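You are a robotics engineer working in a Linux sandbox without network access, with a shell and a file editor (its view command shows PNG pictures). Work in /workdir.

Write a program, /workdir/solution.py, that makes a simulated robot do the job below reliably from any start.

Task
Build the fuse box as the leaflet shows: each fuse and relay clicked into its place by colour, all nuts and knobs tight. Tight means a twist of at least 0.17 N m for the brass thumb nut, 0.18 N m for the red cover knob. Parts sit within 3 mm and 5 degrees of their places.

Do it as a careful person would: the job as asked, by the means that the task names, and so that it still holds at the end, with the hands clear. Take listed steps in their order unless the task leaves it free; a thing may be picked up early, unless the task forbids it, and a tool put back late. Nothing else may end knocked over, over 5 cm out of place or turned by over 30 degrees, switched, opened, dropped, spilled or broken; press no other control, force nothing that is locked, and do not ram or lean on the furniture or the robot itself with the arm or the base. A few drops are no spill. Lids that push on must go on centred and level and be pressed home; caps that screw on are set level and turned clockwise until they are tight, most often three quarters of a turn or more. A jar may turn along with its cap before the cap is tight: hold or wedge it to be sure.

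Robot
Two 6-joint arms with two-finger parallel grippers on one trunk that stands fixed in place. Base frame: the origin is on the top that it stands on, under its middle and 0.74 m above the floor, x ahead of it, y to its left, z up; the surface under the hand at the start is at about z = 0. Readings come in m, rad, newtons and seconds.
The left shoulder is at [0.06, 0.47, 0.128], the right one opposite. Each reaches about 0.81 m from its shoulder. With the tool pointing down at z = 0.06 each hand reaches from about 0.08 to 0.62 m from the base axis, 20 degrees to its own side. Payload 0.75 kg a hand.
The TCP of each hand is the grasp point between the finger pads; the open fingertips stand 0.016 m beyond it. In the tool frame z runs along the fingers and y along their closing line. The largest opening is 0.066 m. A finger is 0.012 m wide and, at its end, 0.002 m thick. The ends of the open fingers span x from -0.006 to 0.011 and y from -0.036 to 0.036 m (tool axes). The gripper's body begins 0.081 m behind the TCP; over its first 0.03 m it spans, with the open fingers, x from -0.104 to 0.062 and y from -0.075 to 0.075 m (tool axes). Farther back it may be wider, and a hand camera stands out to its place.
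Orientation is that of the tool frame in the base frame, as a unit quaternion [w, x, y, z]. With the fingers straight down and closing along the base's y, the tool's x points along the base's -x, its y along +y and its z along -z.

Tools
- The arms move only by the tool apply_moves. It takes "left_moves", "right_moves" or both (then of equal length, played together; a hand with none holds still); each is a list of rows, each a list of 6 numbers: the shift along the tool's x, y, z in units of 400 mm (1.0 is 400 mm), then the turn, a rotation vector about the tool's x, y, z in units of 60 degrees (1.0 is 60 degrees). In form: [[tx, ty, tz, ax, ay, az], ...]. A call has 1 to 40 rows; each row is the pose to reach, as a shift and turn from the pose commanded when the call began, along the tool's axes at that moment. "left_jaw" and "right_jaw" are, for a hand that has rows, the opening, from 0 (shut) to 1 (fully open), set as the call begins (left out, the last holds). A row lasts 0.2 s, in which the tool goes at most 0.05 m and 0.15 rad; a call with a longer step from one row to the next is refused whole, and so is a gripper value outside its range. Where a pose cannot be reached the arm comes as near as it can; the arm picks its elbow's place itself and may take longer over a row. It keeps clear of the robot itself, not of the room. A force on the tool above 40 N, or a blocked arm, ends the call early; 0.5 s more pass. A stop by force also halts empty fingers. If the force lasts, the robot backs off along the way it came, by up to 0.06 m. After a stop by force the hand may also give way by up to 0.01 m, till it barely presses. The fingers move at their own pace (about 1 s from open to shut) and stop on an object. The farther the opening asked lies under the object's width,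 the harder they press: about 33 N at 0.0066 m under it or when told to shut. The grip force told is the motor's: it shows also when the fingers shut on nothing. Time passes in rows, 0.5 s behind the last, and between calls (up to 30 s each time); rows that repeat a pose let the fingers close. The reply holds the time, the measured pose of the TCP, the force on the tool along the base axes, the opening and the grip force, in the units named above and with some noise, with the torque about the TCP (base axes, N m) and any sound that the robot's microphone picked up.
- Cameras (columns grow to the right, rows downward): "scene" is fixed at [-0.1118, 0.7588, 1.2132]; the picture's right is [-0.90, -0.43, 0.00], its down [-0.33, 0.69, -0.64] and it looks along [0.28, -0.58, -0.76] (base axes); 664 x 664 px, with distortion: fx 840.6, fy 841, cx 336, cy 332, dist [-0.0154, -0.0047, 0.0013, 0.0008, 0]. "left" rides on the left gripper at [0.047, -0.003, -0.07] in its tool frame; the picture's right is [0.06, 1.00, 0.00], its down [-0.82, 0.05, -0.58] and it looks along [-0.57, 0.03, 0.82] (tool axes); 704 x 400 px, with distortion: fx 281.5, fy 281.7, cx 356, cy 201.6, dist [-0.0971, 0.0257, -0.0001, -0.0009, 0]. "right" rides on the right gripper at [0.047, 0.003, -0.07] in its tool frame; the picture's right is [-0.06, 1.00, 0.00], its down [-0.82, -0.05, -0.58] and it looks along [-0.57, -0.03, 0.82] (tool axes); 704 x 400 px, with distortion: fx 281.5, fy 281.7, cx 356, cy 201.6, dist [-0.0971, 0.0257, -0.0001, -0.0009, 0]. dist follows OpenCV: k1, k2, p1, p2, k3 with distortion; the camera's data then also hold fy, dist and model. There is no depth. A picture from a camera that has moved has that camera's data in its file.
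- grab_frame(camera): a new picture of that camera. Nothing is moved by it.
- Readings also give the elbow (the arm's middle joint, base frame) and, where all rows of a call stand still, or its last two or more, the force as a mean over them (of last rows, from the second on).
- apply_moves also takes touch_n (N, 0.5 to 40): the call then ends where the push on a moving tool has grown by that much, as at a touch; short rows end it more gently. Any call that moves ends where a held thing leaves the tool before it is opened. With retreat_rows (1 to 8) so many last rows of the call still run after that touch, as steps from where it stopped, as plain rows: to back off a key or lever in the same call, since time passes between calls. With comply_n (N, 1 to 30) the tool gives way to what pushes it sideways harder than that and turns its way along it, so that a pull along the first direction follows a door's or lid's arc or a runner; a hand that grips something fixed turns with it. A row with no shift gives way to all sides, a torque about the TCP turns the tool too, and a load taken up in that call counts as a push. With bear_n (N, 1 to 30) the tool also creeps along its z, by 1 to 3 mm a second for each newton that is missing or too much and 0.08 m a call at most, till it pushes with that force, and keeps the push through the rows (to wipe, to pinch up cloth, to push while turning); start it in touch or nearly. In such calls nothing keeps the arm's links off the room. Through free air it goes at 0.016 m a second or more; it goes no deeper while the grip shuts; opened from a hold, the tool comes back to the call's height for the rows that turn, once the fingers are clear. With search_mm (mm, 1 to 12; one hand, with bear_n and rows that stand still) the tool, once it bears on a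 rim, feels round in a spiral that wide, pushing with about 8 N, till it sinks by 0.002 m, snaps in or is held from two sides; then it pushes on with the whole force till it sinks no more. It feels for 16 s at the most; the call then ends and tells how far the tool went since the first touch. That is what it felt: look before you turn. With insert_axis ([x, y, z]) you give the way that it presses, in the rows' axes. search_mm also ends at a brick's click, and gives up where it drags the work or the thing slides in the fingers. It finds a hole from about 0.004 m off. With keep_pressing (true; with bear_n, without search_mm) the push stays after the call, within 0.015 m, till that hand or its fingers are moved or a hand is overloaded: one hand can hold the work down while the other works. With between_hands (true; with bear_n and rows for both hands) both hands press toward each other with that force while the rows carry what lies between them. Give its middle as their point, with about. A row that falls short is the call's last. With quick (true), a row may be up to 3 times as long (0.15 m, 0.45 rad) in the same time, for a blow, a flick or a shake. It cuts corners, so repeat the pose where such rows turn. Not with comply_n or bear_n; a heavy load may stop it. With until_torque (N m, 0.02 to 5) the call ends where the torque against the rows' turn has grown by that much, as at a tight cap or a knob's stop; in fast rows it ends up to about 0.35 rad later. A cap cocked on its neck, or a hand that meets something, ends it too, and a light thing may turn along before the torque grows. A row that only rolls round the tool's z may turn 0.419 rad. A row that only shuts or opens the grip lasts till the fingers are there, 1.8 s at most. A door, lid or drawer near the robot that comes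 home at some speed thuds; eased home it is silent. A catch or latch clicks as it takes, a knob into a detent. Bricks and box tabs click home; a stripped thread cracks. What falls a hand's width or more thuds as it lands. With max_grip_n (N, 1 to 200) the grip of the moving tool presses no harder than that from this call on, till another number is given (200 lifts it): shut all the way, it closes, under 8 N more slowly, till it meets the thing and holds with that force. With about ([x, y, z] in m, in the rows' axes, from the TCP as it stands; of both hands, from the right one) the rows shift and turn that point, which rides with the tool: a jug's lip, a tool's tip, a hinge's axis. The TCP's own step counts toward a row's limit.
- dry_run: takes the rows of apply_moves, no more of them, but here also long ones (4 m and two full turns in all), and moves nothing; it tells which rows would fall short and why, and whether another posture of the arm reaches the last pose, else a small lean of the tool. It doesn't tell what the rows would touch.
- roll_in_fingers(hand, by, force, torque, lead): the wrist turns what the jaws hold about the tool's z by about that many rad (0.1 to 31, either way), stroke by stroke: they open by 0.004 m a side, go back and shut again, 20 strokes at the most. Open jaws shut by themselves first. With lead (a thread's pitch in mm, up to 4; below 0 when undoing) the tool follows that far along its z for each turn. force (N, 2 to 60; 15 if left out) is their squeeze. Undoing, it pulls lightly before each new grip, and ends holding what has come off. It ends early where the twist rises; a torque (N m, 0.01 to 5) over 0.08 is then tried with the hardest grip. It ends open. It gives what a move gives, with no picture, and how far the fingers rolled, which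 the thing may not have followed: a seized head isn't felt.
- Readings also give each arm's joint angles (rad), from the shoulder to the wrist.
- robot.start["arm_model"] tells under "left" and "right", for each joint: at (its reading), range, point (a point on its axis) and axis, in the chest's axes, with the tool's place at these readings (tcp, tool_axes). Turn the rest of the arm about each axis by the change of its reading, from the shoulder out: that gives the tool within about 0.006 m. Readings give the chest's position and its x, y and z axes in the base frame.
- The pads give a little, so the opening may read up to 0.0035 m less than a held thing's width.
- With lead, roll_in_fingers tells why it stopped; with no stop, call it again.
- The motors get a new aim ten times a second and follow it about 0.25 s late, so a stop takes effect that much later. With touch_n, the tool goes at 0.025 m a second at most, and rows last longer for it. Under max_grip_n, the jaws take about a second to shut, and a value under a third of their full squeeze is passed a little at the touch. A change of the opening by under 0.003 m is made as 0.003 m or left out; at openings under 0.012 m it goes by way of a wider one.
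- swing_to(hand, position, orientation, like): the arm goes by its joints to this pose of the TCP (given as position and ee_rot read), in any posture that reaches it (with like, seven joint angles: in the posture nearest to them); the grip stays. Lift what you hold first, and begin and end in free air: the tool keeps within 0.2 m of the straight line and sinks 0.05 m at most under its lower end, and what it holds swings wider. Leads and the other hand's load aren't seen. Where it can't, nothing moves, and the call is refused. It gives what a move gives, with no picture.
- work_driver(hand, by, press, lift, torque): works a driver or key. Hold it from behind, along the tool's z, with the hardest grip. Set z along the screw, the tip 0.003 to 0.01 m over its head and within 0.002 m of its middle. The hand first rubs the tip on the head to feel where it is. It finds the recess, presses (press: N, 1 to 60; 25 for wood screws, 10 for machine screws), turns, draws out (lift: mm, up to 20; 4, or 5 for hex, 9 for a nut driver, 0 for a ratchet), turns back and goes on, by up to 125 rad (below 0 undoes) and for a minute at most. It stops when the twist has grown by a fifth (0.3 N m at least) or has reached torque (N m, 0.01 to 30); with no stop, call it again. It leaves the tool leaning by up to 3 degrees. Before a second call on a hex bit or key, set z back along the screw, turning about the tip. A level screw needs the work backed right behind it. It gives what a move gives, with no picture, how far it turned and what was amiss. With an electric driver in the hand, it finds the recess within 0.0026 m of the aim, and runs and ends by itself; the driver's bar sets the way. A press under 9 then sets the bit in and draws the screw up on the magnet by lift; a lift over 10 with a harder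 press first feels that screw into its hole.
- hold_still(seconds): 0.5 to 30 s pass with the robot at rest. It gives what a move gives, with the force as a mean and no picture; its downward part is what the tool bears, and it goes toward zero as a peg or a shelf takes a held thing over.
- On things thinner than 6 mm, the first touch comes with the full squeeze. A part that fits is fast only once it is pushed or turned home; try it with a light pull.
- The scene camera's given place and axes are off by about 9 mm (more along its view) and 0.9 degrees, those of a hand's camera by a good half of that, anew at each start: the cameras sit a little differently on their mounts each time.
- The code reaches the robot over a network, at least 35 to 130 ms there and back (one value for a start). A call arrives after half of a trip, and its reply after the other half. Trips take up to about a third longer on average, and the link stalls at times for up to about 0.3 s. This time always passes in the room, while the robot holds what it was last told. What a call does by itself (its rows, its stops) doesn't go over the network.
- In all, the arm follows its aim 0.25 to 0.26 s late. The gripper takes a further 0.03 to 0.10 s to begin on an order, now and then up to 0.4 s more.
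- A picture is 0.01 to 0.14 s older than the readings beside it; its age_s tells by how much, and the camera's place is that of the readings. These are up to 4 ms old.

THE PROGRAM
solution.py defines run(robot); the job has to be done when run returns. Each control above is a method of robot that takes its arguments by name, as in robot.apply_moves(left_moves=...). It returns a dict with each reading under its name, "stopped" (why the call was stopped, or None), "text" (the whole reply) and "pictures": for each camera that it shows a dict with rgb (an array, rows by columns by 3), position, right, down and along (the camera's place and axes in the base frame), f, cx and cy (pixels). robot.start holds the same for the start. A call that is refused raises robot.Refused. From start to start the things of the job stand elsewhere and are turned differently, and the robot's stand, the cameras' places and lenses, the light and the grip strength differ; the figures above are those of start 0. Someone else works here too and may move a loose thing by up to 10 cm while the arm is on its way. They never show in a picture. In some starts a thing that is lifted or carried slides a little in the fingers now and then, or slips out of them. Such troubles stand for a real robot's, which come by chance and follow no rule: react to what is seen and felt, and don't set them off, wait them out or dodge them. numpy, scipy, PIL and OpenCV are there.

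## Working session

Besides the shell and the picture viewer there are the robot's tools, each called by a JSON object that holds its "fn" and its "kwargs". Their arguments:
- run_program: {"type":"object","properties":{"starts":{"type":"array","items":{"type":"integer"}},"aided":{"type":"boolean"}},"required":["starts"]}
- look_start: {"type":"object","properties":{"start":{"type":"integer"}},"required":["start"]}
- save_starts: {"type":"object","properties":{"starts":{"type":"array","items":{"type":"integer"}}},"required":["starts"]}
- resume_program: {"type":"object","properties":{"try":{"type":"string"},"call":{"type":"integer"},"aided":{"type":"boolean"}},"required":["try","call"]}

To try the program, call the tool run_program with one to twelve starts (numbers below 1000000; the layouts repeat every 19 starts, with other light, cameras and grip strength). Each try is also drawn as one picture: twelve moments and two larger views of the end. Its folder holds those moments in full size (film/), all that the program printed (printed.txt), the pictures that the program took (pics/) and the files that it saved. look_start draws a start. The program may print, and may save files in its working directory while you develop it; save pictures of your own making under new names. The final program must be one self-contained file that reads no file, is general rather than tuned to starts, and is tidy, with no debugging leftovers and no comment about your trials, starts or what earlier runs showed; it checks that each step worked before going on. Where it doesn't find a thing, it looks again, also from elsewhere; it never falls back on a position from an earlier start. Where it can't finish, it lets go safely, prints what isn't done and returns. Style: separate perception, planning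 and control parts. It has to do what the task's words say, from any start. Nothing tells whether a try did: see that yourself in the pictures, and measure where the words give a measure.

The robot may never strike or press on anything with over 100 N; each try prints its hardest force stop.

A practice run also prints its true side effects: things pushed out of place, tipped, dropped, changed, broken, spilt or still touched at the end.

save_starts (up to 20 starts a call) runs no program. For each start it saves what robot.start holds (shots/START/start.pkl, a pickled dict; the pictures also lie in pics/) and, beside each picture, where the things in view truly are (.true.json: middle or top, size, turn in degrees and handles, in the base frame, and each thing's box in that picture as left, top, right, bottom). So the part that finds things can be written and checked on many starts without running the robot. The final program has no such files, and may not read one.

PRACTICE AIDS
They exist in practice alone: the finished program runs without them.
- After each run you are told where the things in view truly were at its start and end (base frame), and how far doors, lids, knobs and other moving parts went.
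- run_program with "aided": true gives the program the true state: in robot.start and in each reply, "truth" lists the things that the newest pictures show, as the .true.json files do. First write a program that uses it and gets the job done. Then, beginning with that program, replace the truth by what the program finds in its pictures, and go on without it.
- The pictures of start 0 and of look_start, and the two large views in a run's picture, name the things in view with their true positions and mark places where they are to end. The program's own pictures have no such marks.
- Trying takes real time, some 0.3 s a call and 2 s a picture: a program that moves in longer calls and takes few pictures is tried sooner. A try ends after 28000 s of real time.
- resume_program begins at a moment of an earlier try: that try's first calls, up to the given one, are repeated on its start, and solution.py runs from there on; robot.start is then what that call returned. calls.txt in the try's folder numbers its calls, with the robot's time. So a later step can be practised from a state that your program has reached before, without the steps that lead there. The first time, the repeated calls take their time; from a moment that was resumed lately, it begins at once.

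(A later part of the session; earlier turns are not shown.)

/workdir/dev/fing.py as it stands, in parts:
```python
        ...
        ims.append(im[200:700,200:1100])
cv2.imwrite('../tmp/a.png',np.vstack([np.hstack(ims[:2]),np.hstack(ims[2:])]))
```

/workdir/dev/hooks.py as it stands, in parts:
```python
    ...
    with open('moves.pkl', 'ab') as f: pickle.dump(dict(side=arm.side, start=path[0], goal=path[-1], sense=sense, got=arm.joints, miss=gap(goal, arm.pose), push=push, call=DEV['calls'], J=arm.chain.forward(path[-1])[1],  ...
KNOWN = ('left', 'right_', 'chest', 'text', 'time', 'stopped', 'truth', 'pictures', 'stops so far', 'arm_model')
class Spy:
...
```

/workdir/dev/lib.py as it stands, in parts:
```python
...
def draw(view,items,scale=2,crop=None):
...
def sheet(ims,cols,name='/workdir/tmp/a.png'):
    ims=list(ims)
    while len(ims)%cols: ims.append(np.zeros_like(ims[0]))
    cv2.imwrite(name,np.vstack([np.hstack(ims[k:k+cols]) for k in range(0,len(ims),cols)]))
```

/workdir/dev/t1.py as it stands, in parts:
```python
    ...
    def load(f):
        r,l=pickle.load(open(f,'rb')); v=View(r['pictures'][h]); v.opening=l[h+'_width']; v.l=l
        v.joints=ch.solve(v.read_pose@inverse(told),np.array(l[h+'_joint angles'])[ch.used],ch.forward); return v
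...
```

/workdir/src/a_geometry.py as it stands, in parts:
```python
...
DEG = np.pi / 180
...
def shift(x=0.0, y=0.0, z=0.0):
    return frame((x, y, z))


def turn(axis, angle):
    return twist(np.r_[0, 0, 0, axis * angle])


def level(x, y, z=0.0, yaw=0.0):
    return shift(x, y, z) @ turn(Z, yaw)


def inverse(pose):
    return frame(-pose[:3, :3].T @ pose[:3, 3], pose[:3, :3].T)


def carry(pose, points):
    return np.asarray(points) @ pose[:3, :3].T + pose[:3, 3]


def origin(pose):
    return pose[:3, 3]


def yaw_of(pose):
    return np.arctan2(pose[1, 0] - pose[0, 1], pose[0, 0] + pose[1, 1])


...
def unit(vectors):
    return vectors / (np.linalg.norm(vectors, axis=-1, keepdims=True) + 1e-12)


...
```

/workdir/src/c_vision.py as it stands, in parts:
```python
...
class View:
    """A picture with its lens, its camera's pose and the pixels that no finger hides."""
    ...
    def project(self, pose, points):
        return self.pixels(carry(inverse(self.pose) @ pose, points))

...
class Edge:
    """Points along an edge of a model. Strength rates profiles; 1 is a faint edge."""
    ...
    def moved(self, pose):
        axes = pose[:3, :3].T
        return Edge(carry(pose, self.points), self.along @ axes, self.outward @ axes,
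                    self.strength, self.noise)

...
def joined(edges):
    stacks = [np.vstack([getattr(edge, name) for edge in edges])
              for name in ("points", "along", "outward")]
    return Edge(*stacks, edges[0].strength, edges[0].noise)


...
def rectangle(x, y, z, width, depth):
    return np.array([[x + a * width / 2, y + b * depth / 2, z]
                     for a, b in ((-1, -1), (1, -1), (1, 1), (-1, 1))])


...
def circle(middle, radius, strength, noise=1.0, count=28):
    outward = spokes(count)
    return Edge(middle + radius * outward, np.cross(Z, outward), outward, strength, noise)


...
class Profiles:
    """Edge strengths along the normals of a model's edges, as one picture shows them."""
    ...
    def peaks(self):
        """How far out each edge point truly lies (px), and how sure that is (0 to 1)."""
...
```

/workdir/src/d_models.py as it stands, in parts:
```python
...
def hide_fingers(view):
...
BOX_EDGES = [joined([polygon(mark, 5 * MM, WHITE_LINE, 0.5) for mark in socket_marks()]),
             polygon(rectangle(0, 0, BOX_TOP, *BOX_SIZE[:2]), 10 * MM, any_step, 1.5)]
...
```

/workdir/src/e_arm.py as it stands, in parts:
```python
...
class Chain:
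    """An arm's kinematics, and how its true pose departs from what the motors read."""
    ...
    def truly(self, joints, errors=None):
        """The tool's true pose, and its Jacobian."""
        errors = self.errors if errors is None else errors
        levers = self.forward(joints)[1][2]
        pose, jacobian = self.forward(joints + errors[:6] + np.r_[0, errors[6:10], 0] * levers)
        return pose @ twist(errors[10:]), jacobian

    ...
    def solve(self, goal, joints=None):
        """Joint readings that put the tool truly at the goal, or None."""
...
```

{"fn": "run_program", "kwargs": {"starts": [7,5], "aided": true}}

```text
start 7: the program ran to its end; ended at 214 s after 110 calls; force stops 0; side effects: none; picture: runs/006_start7/film.png
truly, at the start (base frame, m): fuse box body middle [0.27, -0.063, 0.039], turned -90.0 degrees; main fuse middle [0.375, 0.171, 0.014], turned -87.0 degrees; flat washer middle [0.358, 0.215, 0.016], turned -90.0 degrees; flat washer middle [0.402, 0.215, 0.016], turned -90.0 degrees; clear cover middle [0.245, 0.252, 0.026], turned -86.0 degrees; red blade fuse middle [0.225, -0.392, 0.022], turned -90.0 degrees; yellow blade fuse middle [0.225, -0.252, 0.022], turned -90.0 degrees; green blade fuse middle [0.225, -0.448, 0.022], turned -90.0 degrees; orange blade fuse middle [0.225, -0.308, 0.022], turned -90.0 degrees; yellow blade fuse middle [0.225, -0.336, 0.022], turned -90.0 degrees; red blade fuse middle [0.225, -0.28, 0.022], turned -90.0 degrees; orange blade fuse middle [0.225, -0.42, 0.022], turned -90.0 degrees; green blade fuse middle [0.225, -0.364, 0.022], turned -90.0 degrees; grey power relay middle [0.295, -0.379, 0.024], turned -90.0 degrees; blue power relay middle [0.295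, -0.263, 0.024], turned -90.0 degrees; blue power relay middle [0.295, -0.437, 0.024], turned -90.0 degrees
truly, at the end (base frame, m): fuse box body middle [0.27, -0.063, 0.039], turned -90.0 degrees; main fuse middle [0.375, 0.171, 0.014], turned -87.0 degrees; flat washer middle [0.358, 0.215, 0.016], turned -90.0 degrees; flat washer middle [0.402, 0.215, 0.016], turned -90.0 degrees; clear cover middle [0.245, 0.252, 0.026], turned -86.0 degrees; red blade fuse middle [0.225, -0.392, 0.022], turned -90.0 degrees; yellow blade fuse middle [0.225, -0.252, 0.022], turned -90.0 degrees; green blade fuse middle [0.225, -0.448, 0.022], turned -90.0 degrees; orange blade fuse middle [0.225, -0.308, 0.022], turned -90.0 degrees; yellow blade fuse middle [0.225, -0.336, 0.022], turned -90.0 degrees; red blade fuse middle [0.225, -0.28, 0.022], turned -90.0 degrees; orange blade fuse middle [0.225, -0.42, 0.022], turned -90.0 degrees; green blade fuse middle [0.225, -0.364, 0.022], turned -90.0 degrees; grey power relay middle [0.295, -0.379, 0.024], turned -90.0 degrees; blue power relay middle [0.295, -0.263, 0.024], turned -90.0 degrees; blue power relay middle [0.295, -0.437, 0.024], turned -90.0 degrees

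start 5: the program ran to its end; ended at 213 s after 110 calls; force stops 0; side effects: none; picture: runs/006_start5/film.png
truly, at the start (base frame, m): fuse box body middle [0.22, -0.151, 0.039], turned -97.0 degrees; main fuse middle [0.378, 0.078, 0.014], turned -88.0 degrees; flat washer middle [0.349, 0.155, 0.007], turned -93.0 degrees; flat washer middle [0.414, 0.13, 0.007], turned -89.0 degrees; clear cover middle [0.192, 0.201, 0.026], turned -105.0 degrees; red blade fuse middle [0.225, -0.492, 0.022], turned -90.0 degrees; yellow blade fuse middle [0.225, -0.352, 0.022], turned -90.0 degrees; green blade fuse middle [0.225, -0.548, 0.022], turned -90.0 degrees; orange blade fuse middle [0.225, -0.408, 0.022], turned -90.0 degrees; yellow blade fuse middle [0.225, -0.436, 0.022], turned -90.0 degrees; red blade fuse middle [0.225, -0.38, 0.022], turned -90.0 degrees; orange blade fuse middle [0.225, -0.52, 0.022], turned -90.0 degrees; green blade fuse middle [0.225, -0.464, 0.022], turned -90.0 degrees; grey power relay middle [0.295, -0.479, 0.024], turned -90.0 degrees; blue power relay middle [0.295, -0.363, 0.024], turned -90.0 degrees; blue power relay middle [0.295, -0.537, 0.024], turned -90.0 degrees
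truly, at the end (base frame, m): fuse box body middle [0.22, -0.151, 0.039], turned -97.0 degrees; main fuse middle [0.378, 0.078, 0.014], turned -88.0 degrees; flat washer middle [0.349, 0.155, 0.007], turned -93.0 degrees; flat washer middle [0.414, 0.13, 0.007], turned -89.0 degrees; clear cover middle [0.192, 0.201, 0.026], turned -105.0 degrees; red blade fuse middle [0.225, -0.492, 0.022], turned -90.0 degrees; yellow blade fuse middle [0.225, -0.352, 0.022], turned -90.0 degrees; green blade fuse middle [0.225, -0.548, 0.022], turned -90.0 degrees; orange blade fuse middle [0.225, -0.408, 0.022], turned -90.0 degrees; yellow blade fuse middle [0.225, -0.436, 0.022], turned -90.0 degrees; red blade fuse middle [0.225, -0.38, 0.022], turned -90.0 degrees; orange blade fuse middle [0.225, -0.52, 0.022], turned -90.0 degrees; green blade fuse middle [0.225, -0.464, 0.022], turned -90.0 degrees; grey power relay middle [0.295, -0.479, 0.024], turned -90.0 degrees; blue power relay middle [0.295, -0.363, 0.024], turned -90.0 degrees; blue power relay middle [0.295, -0.537, 0.024], turned -90.0 degrees
```

```bash
cd /workdir; cut -c1-150 runs/006_start7/log.txt; grep -E "first|see|^\S+ \[" runs/006_start5/log.txt | cut -c1-150; ls runs/006_start7/pics | sed -n '6,12p'
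```

```text
[4|p1|6s]    < grab_frame None {'taken': ''}
[6|p2|8s]    < grab_frame None {'taken': ''}
[8|p3|11s]    < grab_frame None {'taken': ''}
[8|p3|11s] left [ -0.54  -4.77   0.89   3.22   5.93 -11.64] [ 52.09  -3.77 -65.5 ]
[9|p3|14s]    < apply_moves None {"right joints allow a turn about the tool's z of": [3.491, -2.618]}
[10|p4|14s]    < grab_frame None {'taken': ''}
[11|p4|16s]    < apply_moves None {"right joints allow a turn about the tool's z of": [3.665, -2.443]}
[12|p5|16s]    < grab_frame None {'taken': ''}
[13|p5|19s]    < apply_moves None {"right joints allow a turn about the tool's z of": [3.142, -2.793]}
[14|p6|19s]    < grab_frame None {'taken': ''}
[14|p6|19s] right [-0.13  1.78 -0.84 -3.04 -3.06  9.94] [ 46.4    1.04 -72.55]
[15|p6|23s]    < apply_moves None {"right joints allow a turn about the tool's z of": [3.316, -2.618]}
[16|p6|27s]    < apply_moves None {"right joints allow a turn about the tool's z of": [3.491, -2.618]}
[17|p7|27s]    < grab_frame None {'taken': ''}
[17|p7|27s] first [233.1 -63.7   1.4  -0.3  -0.  -87.9] 239.82211303710938 0.8626694713565085
[18|p7|30s]    < apply_moves None {"right joints allow a turn about the tool's z of": [3.316, -2.618]}
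[19|p8|30s]    < grab_frame None {'taken': ''}
[19|p8|30s] see [237.8 -62.3  -0.   -0.2   0.1 -88. ] 263 0.99 tcp [232.93 -56.73 188.24] [-0.13 -0.8   4.44  2.69 -0.   -4.95]
[20|p8|34s]    < apply_moves None {"right joints allow a turn about the tool's z of": [2.269, -3.665]}
[21|p9|34s]    < grab_frame None {'taken': ''}
[21|p9|34s] see [235.9 -61.7  -1.4  -0.2   0.1 -89.4] 262 1.0 tcp [236.15 -39.73 162.66] [-0.76  1.23 -1.73  1.27  2.65  3.7 ]
[22|p9|38s]    < apply_moves None {"right joints allow a turn about the tool's z of": [1.047, -5.061]}
[23|p10|38s]    < grab_frame None {'taken': ''}
[23|p10|38s] see [233.8 -63.    0.7  -0.5  -0.  -89.5] 257 0.98 tcp [213.07 -12.65 169.2 ] [ 0.9   0.89 -0.46  0.91  1.27  3.59]
[24|p10|41s]    < apply_moves None {"right joints allow a turn about the tool's z of": [1.745, -4.189]}
[25|p11|41s]    < grab_frame None {'taken': ''}
[25|p11|41s] see [235.4 -62.8   0.1  -0.2  -0.  -89.4] 259 0.99 tcp [184.4  -41.02 141.59] [-0.02  0.61 -1.86 -4.91  1.47 -0.9 ]
[26|p11|46s]    < apply_moves None {"right joints allow a turn about the tool's z of": [3.491, -2.443]}
[27|p12|46s]    < grab_frame None {'taken': ''}
[27|p12|46s] see [235.7 -62.5   0.   -0.1   0.1 -89.4] 256 0.98 tcp [234.95 -93.44 142.06] [ 0.47  0.53 -1.39 -0.62 -0.08  2.68]
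[28|p12|50s]    < apply_moves None {"right joints allow a turn about the tool's z of": [4.538, -1.396]}
[29|p13|50s]    < grab_frame None {'taken': ''}
[29|p13|50s] see [235.9 -62.2   0.1  -0.1   0.2 -89.3] 244 0.97 tcp [278.19 -69.08 145.21] [-1.19  0.21  1.75  1.78 -3.35 -4.89]
[30|p13|53s]    < apply_moves None {"right joints allow a turn about the tool's z of": [4.712, -1.222]}
[31|p14|53s]    < grab_frame None {'taken': ''}
[31|p14|53s] see [235.8 -62.2   0.1  -0.3   0.1 -89.2] 255 0.99 tcp [244.72 -43.59 141.13] [ 0.78  0.05 -3.03 -4.45 -0.68 -0.28]
[31|p14|53s] [  0.     6.07  -9.59   3.5    2.05  24.47   1.01 -19.62  -3.98   8.5   -0.05  -0.03   0.08  -0.06  -0.45   0.04] 0.6996379597108385
[32|p14|56s]    < apply_moves None {"right joints allow a turn about the tool's z of": [5.061, -0.873]}
[33|p15|56s]    < grab_frame None {'taken': ''}
[33|p15|56s] studs 180 0 [ 268.27 -133.4   107.28] [-1.38 -0.2  -0.74 -4.01  3.44  1.74]
[34|p15|60s]    < apply_moves None {"right joints allow a turn about the tool's z of": [3.491, -2.443]}
[35|p16|60s]    < grab_frame None {'taken': ''}
[35|p16|60s] studs 90 0 [ 236.84 -165.37  106.76] [ 0.42 -0.4  -1.27 -4.3   2.18  0.56]
[36|p16|63s]    < apply_moves None {"right joints allow a turn about the tool's z of": [2.443, -3.491]}
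[37|p17|63s]    < grab_frame None {'taken': ''}
[37|p17|63s] studs 45 -15 [ 186.05 -182.4   117.43] [ 0.49  0.18 -1.59 -4.96  1.06  1.26]
[38|p17|66s]    < apply_moves None {"right joints allow a turn about the tool's z of": [1.92, -4.189]}
[39|p18|66s]    < grab_frame None {'taken': ''}
[39|p18|66s] studs 0 0 [ 203.43 -131.19  109.34] [-1.22  0.55  1.31  2.16 -3.1   4.47]
[40|p18|70s]    < apply_moves None {"right joints allow a turn about the tool's z of": [0.873, -5.236]}
[41|p19|70s]    < grab_frame None {'taken': ''}
[41|p19|70s] studs -60 0 [ 221.45 -103.99  110.35] [-0.07 -0.03  2.33  0.01 -0.17 -2.03]
[42|p19|74s]    < apply_moves None {"right joints allow a turn about the tool's z of": [2.094, -3.84]}
[43|p20|74s]    < grab_frame None {'taken': ''}
[43|p20|74s] studs 0 25 [ 239.79 -131.26  110.31] [-1.1   0.53  0.86  4.66 -1.39  0.32]
[44|p20|76s]    < apply_moves None {"right joints allow a turn about the tool's z of": [2.443, -3.491]}
[45|p20|79s]    < apply_moves None {"right joints allow a turn about the tool's z of": [2.618, -3.491]}
[46|p21|79s]    < grab_frame None {'taken': ''}
[46|p21|79s] rack 0 20 [ 244.8  -347.5   193.81] [ 0.64  0.83  0.19 -1.93 -1.16  0.19]
[47|p21|83s]    < apply_moves None {"right joints allow a turn about the tool's z of": [3.84, -2.094]}
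[48|p22|83s]    < grab_frame None {'taken': ''}
[48|p22|83s] rack 90 20 [ 257.73 -366.12  194.51] [-0.61 -0.28  0.88  0.16 -1.06  2.19]
[49|p22|90s]    < apply_moves None {"right joints allow a turn about the tool's z of": [1.222, -4.712]}
[50|p23|90s]    < grab_frame None {'taken': ''}
[50|p23|90s] rack -90 20 [ 260.94 -334.26  193.08] [-0.72 -0.1  -0.54  0.03  2.75  2.14]
[51|p23|94s]    < apply_moves None {"right joints allow a turn about the tool's z of": [2.269, -3.84]}
[52|p24|94s]    < grab_frame None {'taken': ''}
[52|p24|94s] rack 0 0 [ 226.92 -298.68   96.99] [-0.59  0.59 -1.04 -1.05  0.31  1.55]
[53|p24|97s]    < apply_moves None {"right joints allow a turn about the tool's z of": [2.618, -3.316]}
[54|p25|97s]    < grab_frame None {'taken': ''}
[54|p25|97s] rack 0 0 [ 226.98 -400.25   97.41] [-0.52 -0.98 -0.61 -0.3   2.8   3.53]
[55|p25|101s]    < apply_moves None {"right joints allow a turn about the tool's z of": [4.363, -1.571]}
[56|p26|101s]    < grab_frame None {'taken': ''}
[56|p26|101s] rack 90 0 [ 224.54 -443.     80.51] [ 0.06  0.21  0.21 -0.47 -0.27 -0.51]
[57|p26|103s]    < apply_moves None {"right joints allow a turn about the tool's z of": [4.363, -1.571]}
[58|p27|103s]    < grab_frame None {'taken': ''}
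[58|p27|103s] rack 90 0 [ 295.38 -423.21   81.39] [ 0.9   0.01  1.08  2.42 -2.   -0.68]
[59|p27|106s]    < apply_moves None {"right joints allow a turn about the tool's z of": [3.84, -2.094]}
[60|p28|106s]    < grab_frame None {'taken': ''}
[60|p28|106s] rack 90 0 [ 258.59 -302.72   80.33] [-0.89  0.49  0.02 -1.7  -4.24 -1.52]
[61|p28|111s]    < apply_moves None {"right joints allow a turn about the tool's z of": [3.142, -2.793]}
[64|p29|118s]    < grab_frame None {'taken': ''}
[64|p29|118s] first [242.7 -58.   -4.5   2.    1.5 -91.4] 256.60821533203125 0.9230511342878822
[66|p30|122s]    < grab_frame None {'taken': ''}
[66|p30|122s] see [240.  -63.4   1.3  -0.3  -0.5 -89.5] 200 0.72 tcp [234.13  75.24 148.95] [ 0.39 -0.44 -2.17  1.94  0.95  0.7 ]
[68|p31|126s]    < grab_frame None {'taken': ''}
[68|p31|126s] see [238.7 -62.9  -0.9   0.2   0.5 -89.6] 228 0.87 tcp [170.77  48.06 152.09] [ 0.53 -1.13  0.97 -4.82 -3.42 -1.76]
[70|p32|131s]    < grab_frame None {'taken': ''}
[70|p32|131s] see [239.4 -63.5  -0.1   0.6   0.1 -89.2] 214 0.82 tcp [297.77  56.86 151.98] [ 0.17  0.44  0.87 -1.3   2.18 -0.01]
[72|p33|135s]    < grab_frame None {'taken': ''}
[72|p33|135s] see [238.7 -63.3   0.2   0.1  -0.  -89.3] 167 0.6 tcp [231.6  111.16 141.45] [-0.42 -0.23 -2.67  2.66 -0.68 -4.2 ]
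[74|p34|138s]    < grab_frame None {'taken': ''}
[74|p34|138s] see [238.3 -63.4  -0.5   0.1   0.2 -89.6] 241 0.87 tcp [233.09  43.83 151.13] [-0.49  1.13  1.39 -1.39 -0.63 -4.42]
[76|p35|143s]    < grab_frame None {'taken': ''}
[76|p35|143s] cover -90 20 [237.65 283.59 213.88] [-1.    1.53 -0.32  4.94  2.04 -2.11]
[78|p36|146s]    < grab_frame None {'taken': ''}
[78|p36|146s] cover -150 20 [264.62 270.28 194.14] [ 0.15  0.6  -0.55  3.96 -1.9  -1.6 ]
[80|p37|152s]    < grab_frame None {'taken': ''}
[80|p37|152s] cover 0 20 [219.56 246.47 193.86] [ 0.26  0.05 -0.84  2.7   0.52 -0.27]
[82|p38|156s]    < grab_frame None {'taken': ''}
[82|p38|156s] cover 60 0 [215.47 192.51 159.87] [-0.53  0.32  0.14 -1.2  -3.7   3.62]
[84|p39|162s]    < grab_frame None {'taken': ''}
[84|p39|162s] cover -90 0 [243.4  280.93 100.04] [ 0.47  0.3  -0.76  2.46  0.55 -0.86]
[87|p40|168s]    < grab_frame None {'taken': ''}
[87|p40|168s] tray -90 20 [373.27 290.37 185.9 ] [-0.38  0.31  1.7   0.41 -3.47  4.45]
[89|p41|172s]    < grab_frame None {'taken': ''}
[89|p41|172s] tray 0 20 [354.48 254.5  162.86] [ 0.19  0.07 -1.84 -0.42  0.05  0.23]
[91|p42|176s]    < grab_frame None {'taken': ''}
[91|p42|176s] tray 80 0 [372.74 182.18 148.14] [ 0.64 -0.96  1.57 -3.2  -2.45 -0.07]
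[93|p43|180s]    < grab_frame None {'taken': ''}
[93|p43|180s] tray 0 0 [351.48 168.54  69.8 ] [ 0.11  0.61 -0.99  3.06  4.16 -0.09]
[95|p44|185s]    < grab_frame None {'taken': ''}
[95|p44|185s] tray -90 0 [377.46 199.    69.44] [-0.47  0.37 -1.35 -0.49  4.31  0.36]
[97|p45|188s]    < grab_frame None {'taken': ''}
[97|p45|188s] tray -45 20 [377.6  215.32  62.45] [ 0.67 -0.64  0.16 -3.08 -2.56 -0.7 ]
[99|p46|192s]    < grab_frame None {'taken': ''}
[99|p46|192s] tray -135 0 [400.08 235.23  70.13] [ 1.29 -1.48 -0.67  0.8  -3.13  1.27]
[101|p47|195s]    < grab_frame None {'taken': ''}
[101|p47|195s] tray -90 0 [378.83 308.31  70.55] [ 0.9  -0.32 -0.25  3.38  2.75 -6.92]
[103|p48|200s]    < grab_frame None {'taken': ''}
[103|p48|200s] tray 0 20 [377.72 278.44  62.65] [ 0.57 -0.08  0.36  1.91 -0.58  4.44]
[105|p49|202s]    < grab_frame None {'taken': ''}
[105|p49|202s] tray 0 0 [351.34 339.37  70.75] [-0.03  1.44 -0.05  1.9   0.15  1.7 ]
[107|p50|206s]    < grab_frame None {'taken': ''}
[107|p50|206s] tray -90 20 [377.62 344.01  62.18] [-0.89  1.17 -0.12  3.37  4.87 -0.86]
[109|p51|209s]    < grab_frame None {'taken': ''}
[109|p51|209s] tray -90 -20 [376.49 378.91  81.3 ] [ 0.11 -0.53 -0.32  2.18  5.29  0.74]
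[110|p51|214s] [-10.61   6.02 -14.11  30.47   2.3   25.81  14.01 -11.82   0.64  -1.42   0.02   0.01   0.25   5.37  -2.01  -0.04] 0.8070577632130204
[17|p7|26s] first [ 182.7 -150.9    1.5   -0.9   -0.7  -97.6] 242.48974609375 0.9150556456367924
[19|p8|29s] see [ 189.4 -147.5   -0.2   -0.1   -0.1  -97.9] 263 0.98 tcp [ 185.76 -146.93  190.16] [-0.15 -1.19  0.82  0.07  0.2   1.12]
[21|p9|33s] see [ 191.4 -147.    -0.1   -0.3    0.2  -96.8] 259 0.99 tcp [ 188.56 -122.69  169.78] [ 0.15  0.6  -0.72 -1.65  0.72  0.18]
[23|p10|36s] see [ 191.4 -147.2   -0.2   -0.1    0.2  -97. ] 256 0.98 tcp [171.22 -89.28 173.44] [ 0.18  1.53 -0.72  2.85 -2.48 -3.14]
[25|p11|40s] see [ 191.8 -148.7    0.1    0.2   -0.2  -96.9] 254 0.97 tcp [ 136.39 -122.98  146.31] [ 0.04  0.41 -0.8  -1.36 -0.79 -1.86]
[27|p12|44s] see [ 192.  -148.3    0.4    0.2   -0.1  -97. ] 252 0.96 tcp [ 189.8  -185.78  146.18] [ 1.06  0.24 -0.92 -1.1   0.78  1.8 ]
[29|p13|48s] see [ 191.6 -148.5   -0.     0.1    0.1  -97. ] 258 0.99 tcp [ 240.6  -161.44  148.33] [-0.84  0.55  1.23  0.61 -0.43  1.63]
[31|p14|52s] see [ 191.7 -148.4    0.2    0.    -0.   -97.1] 256 0.99 tcp [ 206.54 -133.03  149.72] [ 0.05  0.28 -0.24 -1.82 -0.14  0.38]
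[31|p14|52s] [  0.     1.58   2.11 -19.06 -18.07  -8.64   7.14  -0.29   0.76  -0.81  -0.11   0.03  -0.07  -1.25  -1.73  -0.01] 0.3973838164938289
[64|p29|117s] first [ 192.7 -130.8   -8.5   -0.1    2.4  -97.2] 229.53062438964844 0.8438625896678251
[66|p30|121s] see [ 191.8 -147.6   -0.1    0.2    0.3  -97. ] 253 0.91 tcp [189.16 -21.43 153.82] [ 0.5  -0.14 -3.91  8.86  2.36 -0.41]
[68|p31|125s] see [ 192.2 -149.2    0.3    0.3    0.1  -97.1] 236 0.93 tcp [136.8  -46.65 159.07] [ 1.76  0.8   1.35  1.08 -0.45  2.76]
[70|p32|130s] see [ 191.7 -149.     0.6    0.1   -0.   -97.1] 244 0.91 tcp [245.75 -37.69 158.74] [-0.87 -0.88  1.02  0.44  1.81 -1.8 ]
[72|p33|134s] see [ 192.5 -149.7    1.4   -0.1   -0.2  -97.1] 226 0.81 tcp [189.71  13.74 154.37] [ 1.98  0.13  0.18 -0.05 -1.57 -0.16]
[74|p34|137s] see [ 192.4 -148.2   -0.     0.2    0.1  -97.1] 268 0.96 tcp [192.2  -54.51 155.49] [ 2.01 -0.39  2.3  -1.32 -2.72  3.08]
[110|p51|213s] [ -1.13  10.89 -12.78  18.38 -31.02   2.24  13.71  -4.76  -4.28  -6.63  -0.17  -0.01   0.09   2.04  -1.08  -0.  ] 0.5295012026410026
000_scene.png
005_left.json
005_left.png
007_left.json
007_left.png
010_left.json
010_left.png
```

```bash
cd /workdir; sed -i "s/KNOWN = ('left', 'right_', /KNOWN = ('left', 'right', 'taken', /" dev/hooks.py; head -8 runs/006_start7/calls.txt; grep -E "\] (left|right) " runs/006_start5/log.txt
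cat >> dev/lib.py <<'E'
def records(f):
    out=[]
    with open(f,'rb') as h:
        while True:
            try: out.append(pickle.load(h))
            except EOFError: return out
def rundir(r):
    return r if '/' in r else sorted(glob.glob(f'/workdir/runs/*{r}'))[-1]
def load_view(r,rec):
    f=sorted(g for g in glob.glob(rundir(r)+'/pics/*.png') if '/000_' not in g and 'scene' not in g)
    f=sorted(f,key=lambda g:int(g.split('/')[-1].split('_')[0]))[rec['index']-1]
    p=json.load(open(f[:-4]+'.json')); p['rgb']=cv2.imread(f)[:,:,::-1]
    v=View(p); v.raw=p['rgb']; v.__dict__.update(rec); hide_fingers(v); return v
def views_of(r,idx=None):
    R=records(rundir(r)+'/views.pkl')
    return [load_view(r,R[i-1]) for i in (idx if idx is not None else range(1,len(R)+1))]
E
cat > dev/mv.py <<'E'
from lib import *
M=[m for r in sys.argv[1:] for m in records(rundir(r)+'/moves.pkl') if not m['push']]
E=np.array([m['got']-m['goal'] for m in M])*1000; S=np.array([m['sense'] for m in M]); D=np.array([m['goal']-m['start'] for m in M])*1000
Lv=np.array([-m['J'][2] for m in M])
print(len(M),'rms',np.sqrt((E**2).mean(0)),'cart',np.array([m['miss'] for m in M]).std(0)*1000)
for j in range(6):
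    A=np.c_[np.ones(len(M)),S[:,j],Lv[:,j],S[:,j]*Lv[:,1]]
    c=np.linalg.lstsq(A,E[:,j],rcond=1e-4)[0]; print(j+1,c,(E[:,j]-A@c).std())
import matplotlib; matplotlib.use('Agg'); import matplotlib.pyplot as plt
f,ax=plt.subplots(2,3,figsize=(13,7))
for j,a in enumerate(ax.flat): a.scatter(Lv[:,1],E[:,j],c=S[:,j],cmap='coolwarm'); a.set_title(j+1); a.grid()
plt.savefig('../tmp/a.png',dpi=80)
E
cd dev; python3 mv.py 006_start7 006_start5
```

```text
1 2.0 s swing_to
2 3.4 s swing_to
3 5.7 s apply_moves
4 5.8 s grab_frame
5 8.1 s apply_moves
6 8.2 s grab_frame
7 10.8 s apply_moves
8 11.0 s grab_frame
[8|p3|10s] left [-2.06  3.65 -1.34  7.23 -4.55  1.91] [ 45.2   -5.66 -72.35]
[14|p6|18s] right [ 2.13 -3.58  4.34  7.67  0.7  -0.22] [ 46.31   4.22 -65.04]
114 rms [2.2  3.37 3.49 1.74 3.08 3.24] cart [0.79 0.75 1.19 2.54 2.35 2.49]
1 [ 0.26  1.44  0.   -5.57] 2.087838865471166
2 [-2.22 -0.01  7.99 -5.75] 2.694640145299572
3 [  2.88  -0.15 -13.28   3.27] 3.2505822670936255
4 [ -0.33   0.45 -12.1    0.2 ] 1.5214071173270785
5 [ 0.44 -0.68 -3.05  5.32] 2.7754009526361934
6 [-0.11  1.78 -0.   -5.89] 3.184813162636004Traceback (most recent call last):
  File "/workdir/dev/mv.py", line 9, in <module>
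    import matplotlib; matplotlib.use('Agg'); import matplotlib.pyplot as plt
    ^^^^^^^^^^^^^^^^^
ModuleNotFoundError: No module named 'matplotlib'
```

```bash
cd /workdir/dev; sed -i '/matplotlib/,$d' mv.py; cat >> lib.py <<'E'
def cal_views(r,idx):
    Ld,Rd,Lm,Rm,B=pickle.load(open(rundir(r)+'/cal.pkl','rb')); vs=views_of(r,idx)
    for v in vs:
        ch=Chain.__new__(Chain); ch.__dict__=Ld if v.side=='left' else Rd
        v.hand=ch.truly(v.joints)[0]; v.pose=v.hand@(Lm if v.side=='left' else Rm); hide_fingers(v)
    return vs,B
def ortho(v,pose,w,h,cell,grid=0.01):
    xs=np.arange(-w/2,w/2,cell); ys=np.arange(h/2,-h/2,-cell)
    P=np.stack(np.meshgrid(xs,ys,[0.]),-1)[:,:,0]
    im=cv2.remap(np.ascontiguousarray(v.raw[:,:,::-1]),v.project(pose,P).astype(np.float32),None,cv2.INTER_CUBIC)
    im=(255*(im/255.)**0.75).astype(np.uint8)
    for gx in np.arange(-50,50)*grid:
        for gy in np.arange(-50,50)*grid:
            cv2.circle(im,(int(round((gx+w/2)/cell)),int(round((h/2-gy)/cell))),3 if abs(gx)+abs(gy)<1e-9 else 1,(0,255,0),-1)
    return im
E
python3 - <<'E'
from lib import *
vs,B=cal_views('006_start7',[41,37,21,11])
sheet([ortho(vs[0],level(.38,.26,.006,-np.pi/2),.3,.16,.00045),ortho(vs[1],level(.245,.252,.0,-86*DEG),.3,.16,.00045),ortho(vs[2],level(.26,-.35,.016,-np.pi/2),.3,.16,.00045),ortho(vs[3],B@shift(z=.03),.3,.16,.00045)],2)
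E
```

```text
(no output)
```

View /workdir/tmp/a.png

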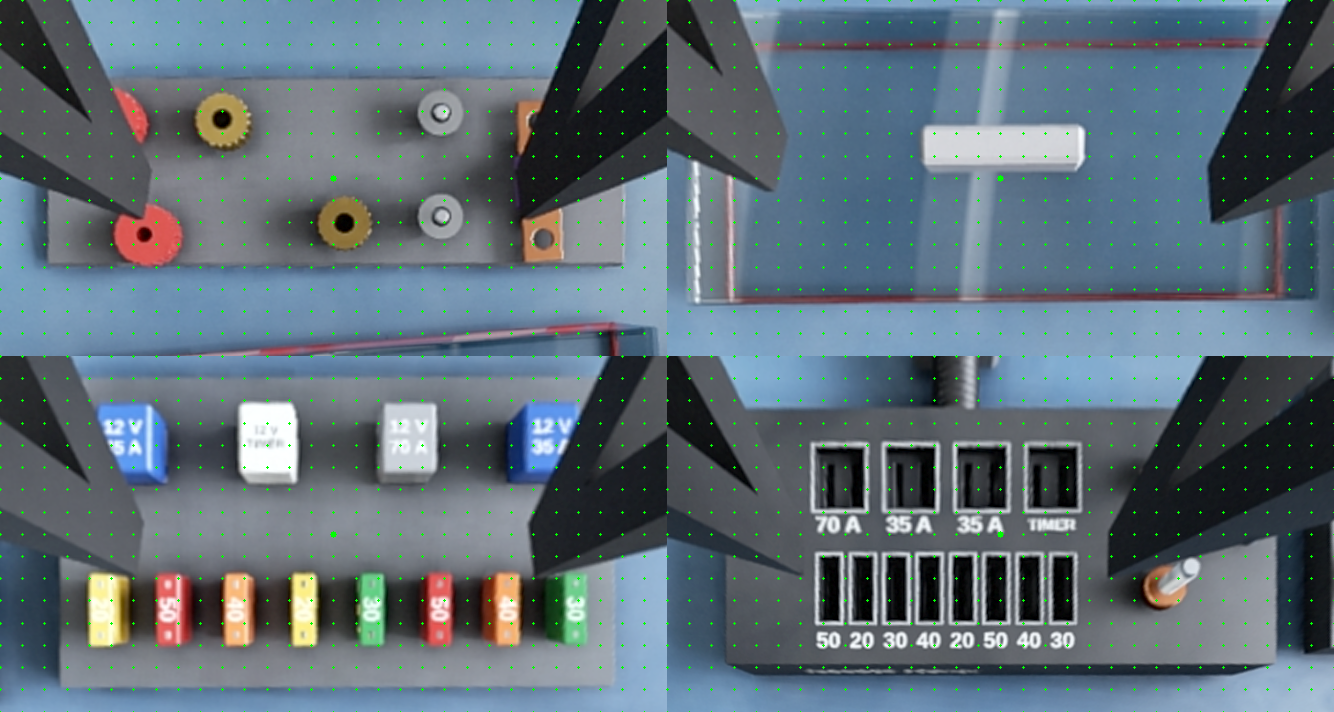

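```bash
cd /workdir/dev; python3 - <<'E'
from lib import *
vs,B=cal_views('006_start7',[17,19,51,44,39,50])
sheet([draw(v,[],1) for v in vs],2)
E
```

```text
(no output)
```

View /workdir/tmp/a.png

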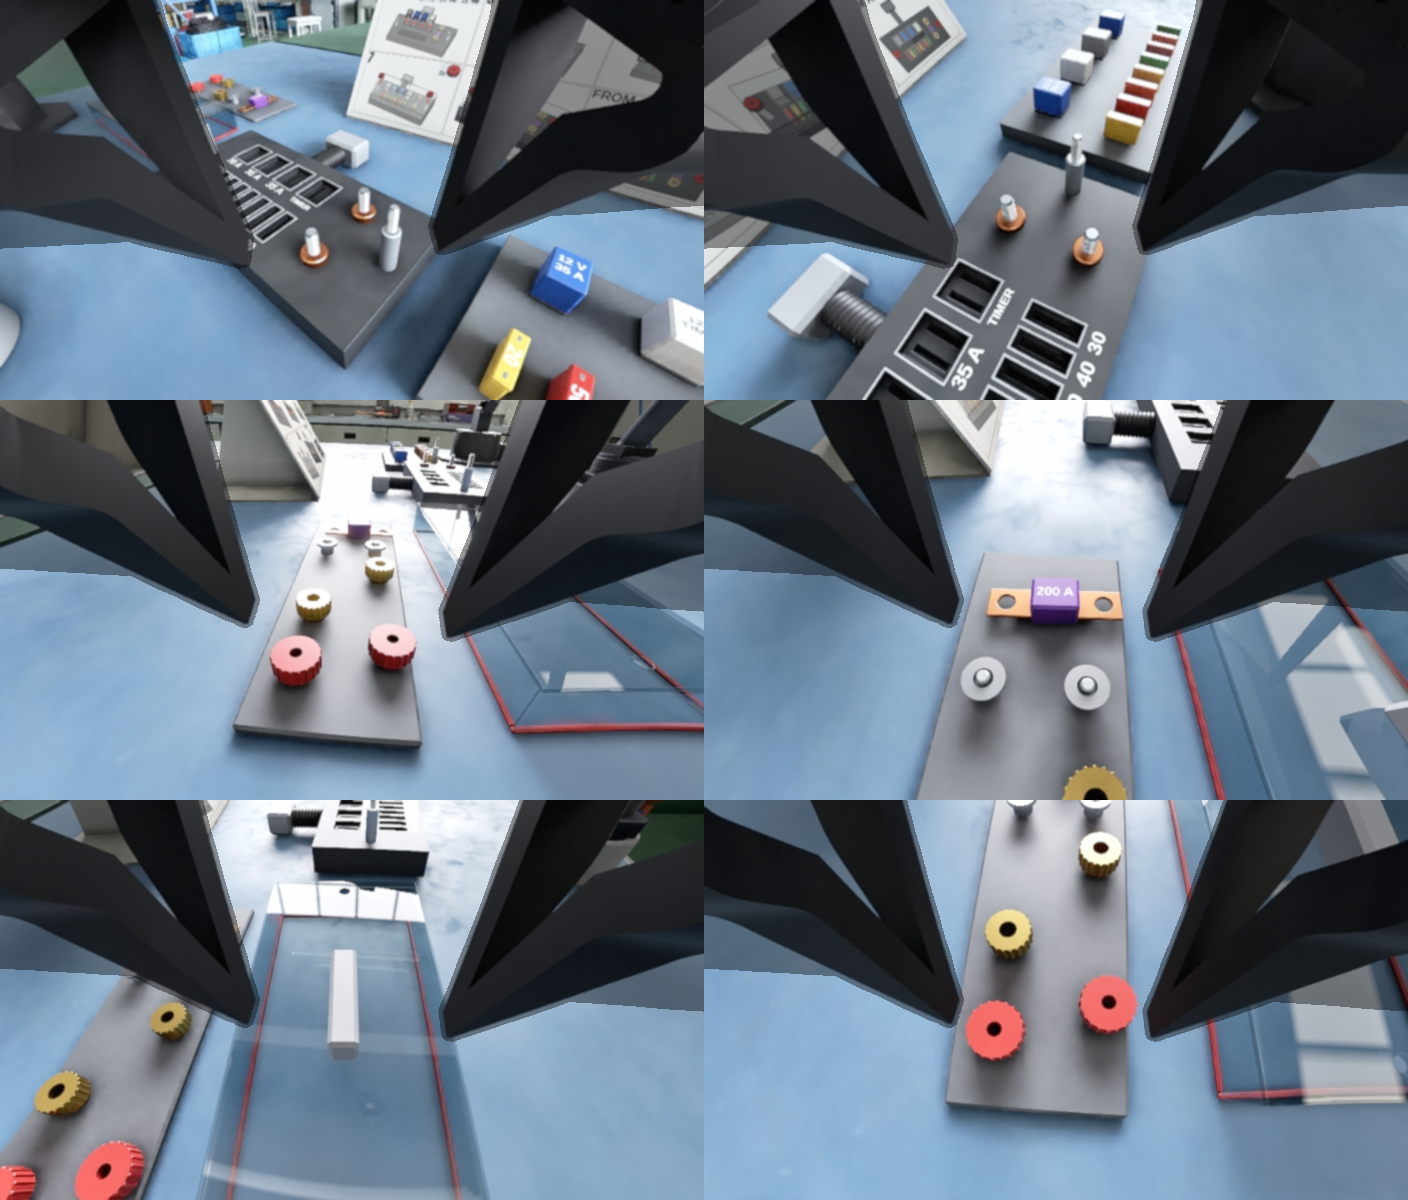

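```bash
cd /workdir/dev; cat > ba.py <<'E'
from lib import *
def seg(a,b,out,n,st,noise=1.0,lo=0.12):
    a,b=np.array(a,float),np.array(b,float); s=np.linspace(lo,1-lo,n)[:,None]; o=np.ones((n,1))
    return Edge(a+s*(b-a),o*unit(b-a),o*np.array(out,float),st,noise)
def rect(x,y,z,w,d,nw,nd,st,noise=1.0):
    c=rectangle(x,y,z,w,d); return [seg(c[i],c[(i+1)%4],(c[i]+c[(i+1)%4])/2-c.mean(0),(nw,nd)[i%2],st,noise) for i in range(4)]
def sides(c,r,z0,z1,eye,st,n=6):
    u=unit(np.cross(Z,np.r_[c[:2],0]-eye*[1,1,0]))
    return [seg(np.r_[c[:2],z0]+s*r*u,np.r_[c[:2],z1]+s*r*u,s*u,n,st) for s in(-1,1)]
def bundle(run,idx,p,build,reaches=(8,6,5,4,3,3,2,2),fixed=(),prior=4):
    Ld,Rd,Lm,Rm,B=pickle.load(open(rundir(run)+'/cal.pkl','rb')); vs=views_of(run,idx)
    ch=Chain.__new__(Chain); ch.__dict__=Ld if vs[0].side=='left' else Rd; mount=Lm if vs[0].side=='left' else Rm
    names=[k for k in p if k not in fixed]; x0=np.r_[[p[k] for k in names],ch.errors*1000,0,0,0]; x=x0.copy(); n=len(names)
    f0,c0=vs[0].focal.copy(),vs[0].centre.copy()
    def state(x):
        q=dict(p); q.update(zip(names,x[:n]))
        for v in vs: v.hand=ch.truly(v.joints,x[n:n+16]/1000)[0]; v.pose=v.hand@mount; v.focal=f0+x[-3]; v.centre=c0+x[-2:]
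        return {k:v/1000 for k,v in q.items()}
    for reach in reaches:
        q=state(x); obs=[]
        for v in vs:
            hide_fingers(v); E=build(q,v); pr=Profiles(v,E,np.eye(4),reach); off,sure=pr.peaks(); J=joined(E)
            px=v.project(np.eye(4),J.points); al=unit(v.project(np.eye(4),J.points+1e-4*J.along)-px); o=v.project(np.eye(4),J.points+1e-4*J.outward)-px
            nm=al[:,::-1]*[-1,1]; nm*=np.where((nm*o).sum(1)<0,-1,1)[:,None]; s=pr.shown
            obs.append((s,px[s]+off[:,None]*nm[s],nm[s],np.sqrt(sure)/pr.noises))
        def res(x):
            q=state(x)
            return np.concatenate([((v.project(np.eye(4),joined(build(q,v)).points)[s]-m)*nm).sum(1)*w for v,(s,m,nm,w) in zip(vs,obs)]+[(x-x0)[:n]/prior*.3,x[n:n+16]/1000/Chain.ERROR_SPREAD*.7,x[-3:]*.7])
        r=res(x); Jm=np.column_stack([(res(x+d*.01)-r)/.01 for d in np.eye(len(x))]); dx=np.zeros(len(x))
        for _ in range(8):
            w=1/(1+((r+Jm@dx)/(0.3*reach))**2)**2; w[-len(x):]=1; dx=-np.linalg.solve(Jm.T@(Jm*w[:,None]),Jm.T@(w*r))
        x+=dx
    q=state(x); print('median res',np.median(abs(res(x))),'lens',x[-3:]); print({k:round(v*1000,2) for k,v in q.items()})
    return q,vs
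def show(vs,q,build,scale=1,cols=2,crop=None):
    sheet([draw(v,[(lambda e,v=v:build(q,v),np.eye(4))],scale,crop) for v in vs],cols)
E
cat > m1.py <<'E'
from ba import *
for run in ('006_start5','006_start7'):
    B=pickle.load(open(rundir(run)+'/cal.pkl','rb'))[-1]; off=0.1 if '7' in run else 0
    p=dict(bx=B[0,3]*1000,by=B[1,3]*1000,byaw=yaw_of(B)*1000,sx=72,sy=25.4,cz=36.5,cr=9.5,sr=4,px=111,pr=5,tr=3,rx=262 if off else 266,ry=-452+off*1000,rz=16,rw=250,rd=140,ryaw=-1571)
    def build(q,v):
        Bp=level(q['bx'],q['by'],0,q['byaw']); eye=origin(inverse(Bp)@v.pose); E=[]
        if v.index<=20:
            E=list(BOX_EDGES)
            if v.index>=15:
                for s in(-1,1):
                    c=np.array([q['sx'],s*q['sy'],q['cz']]); E+=[circle(c,q['cr'],any_step)]+sides(c,q['sr'],.04,.052,eye,any_step)
                c=np.array([q['px'],0,0]); E+=sides(c,q['pr'],.031,.06,eye,any_step)+sides(c,q['tr'],.066,.077,eye,any_step)
            return [e.moved(Bp) for e in E]
        return [e.moved(level(q['rx'],q['ry'],0,q['ryaw'])) for e in rect(0,0,q['rz'],q['rw'],q['rd'],25,14,any_step)]
    q,vs=bundle(run,range(7,29),p,build)
    pickle.dump((q,[v.__dict__ for v in vs]),open(f'../tmp/m1_{run}.pkl','wb'))
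Bp=level(q['bx'],q['by'],0,q['byaw']); ims=[]
for c in ([q['sx'],-q['sy']],[q['px'],0]):
  for v in (vs[10],vs[12]):
    w=carry(Bp,np.r_[c,0.05]); d=origin(v.pose)-w
    ims.append(ortho(v,level(*w,np.arctan2(d[1],d[0])+np.pi/2)@turn(X,np.pi/2),.03,.07,.0001,.005)); print(np.degrees(np.arctan2(d[2],np.hypot(*d[:2]))))
sheet(ims,4)
E
time python3 m1.py
```

```text
median res 0.2081894234872049 lens [-0.59  0.1  -0.23]
{'bx': np.float64(190.76), 'by': np.float64(-147.82), 'byaw': np.float64(-1693.21), 'sx': np.float64(70.91), 'sy': np.float64(25.6), 'cz': np.float64(35.3), 'cr': np.float64(8.56), 'sr': np.float64(3.96), 'px': np.float64(110.07), 'pr': np.float64(5.47), 'tr': np.float64(2.96), 'rx': np.float64(263.13), 'ry': np.float64(-451.29), 'rz': np.float64(15.98), 'rw': np.float64(249.72), 'rd': np.float64(139.36), 'ryaw': np.float64(-1573.71)}
median res 0.21179813684113485 lens [-0.37 -0.92 -0.35]
{'bx': np.float64(235.91), 'by': np.float64(-63.0), 'byaw': np.float64(-1565.19), 'sx': np.float64(70.98), 'sy': np.float64(25.42), 'cz': np.float64(35.5), 'cr': np.float64(8.9), 'sr': np.float64(4.16), 'px': np.float64(109.92), 'pr': np.float64(5.49), 'tr': np.float64(3.11), 'rx': np.float64(259.71), 'ry': np.float64(-350.18), 'rz': np.float64(15.21), 'rw': np.float64(250.13), 'rd': np.float64(139.6), 'ryaw': np.float64(-1570.97)}
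47.23211355742288
61.924612430132946
48.82806207055026
49.15139989700885
real	0m9.352s
user	0m10.660s
sys	0m0.488s
```

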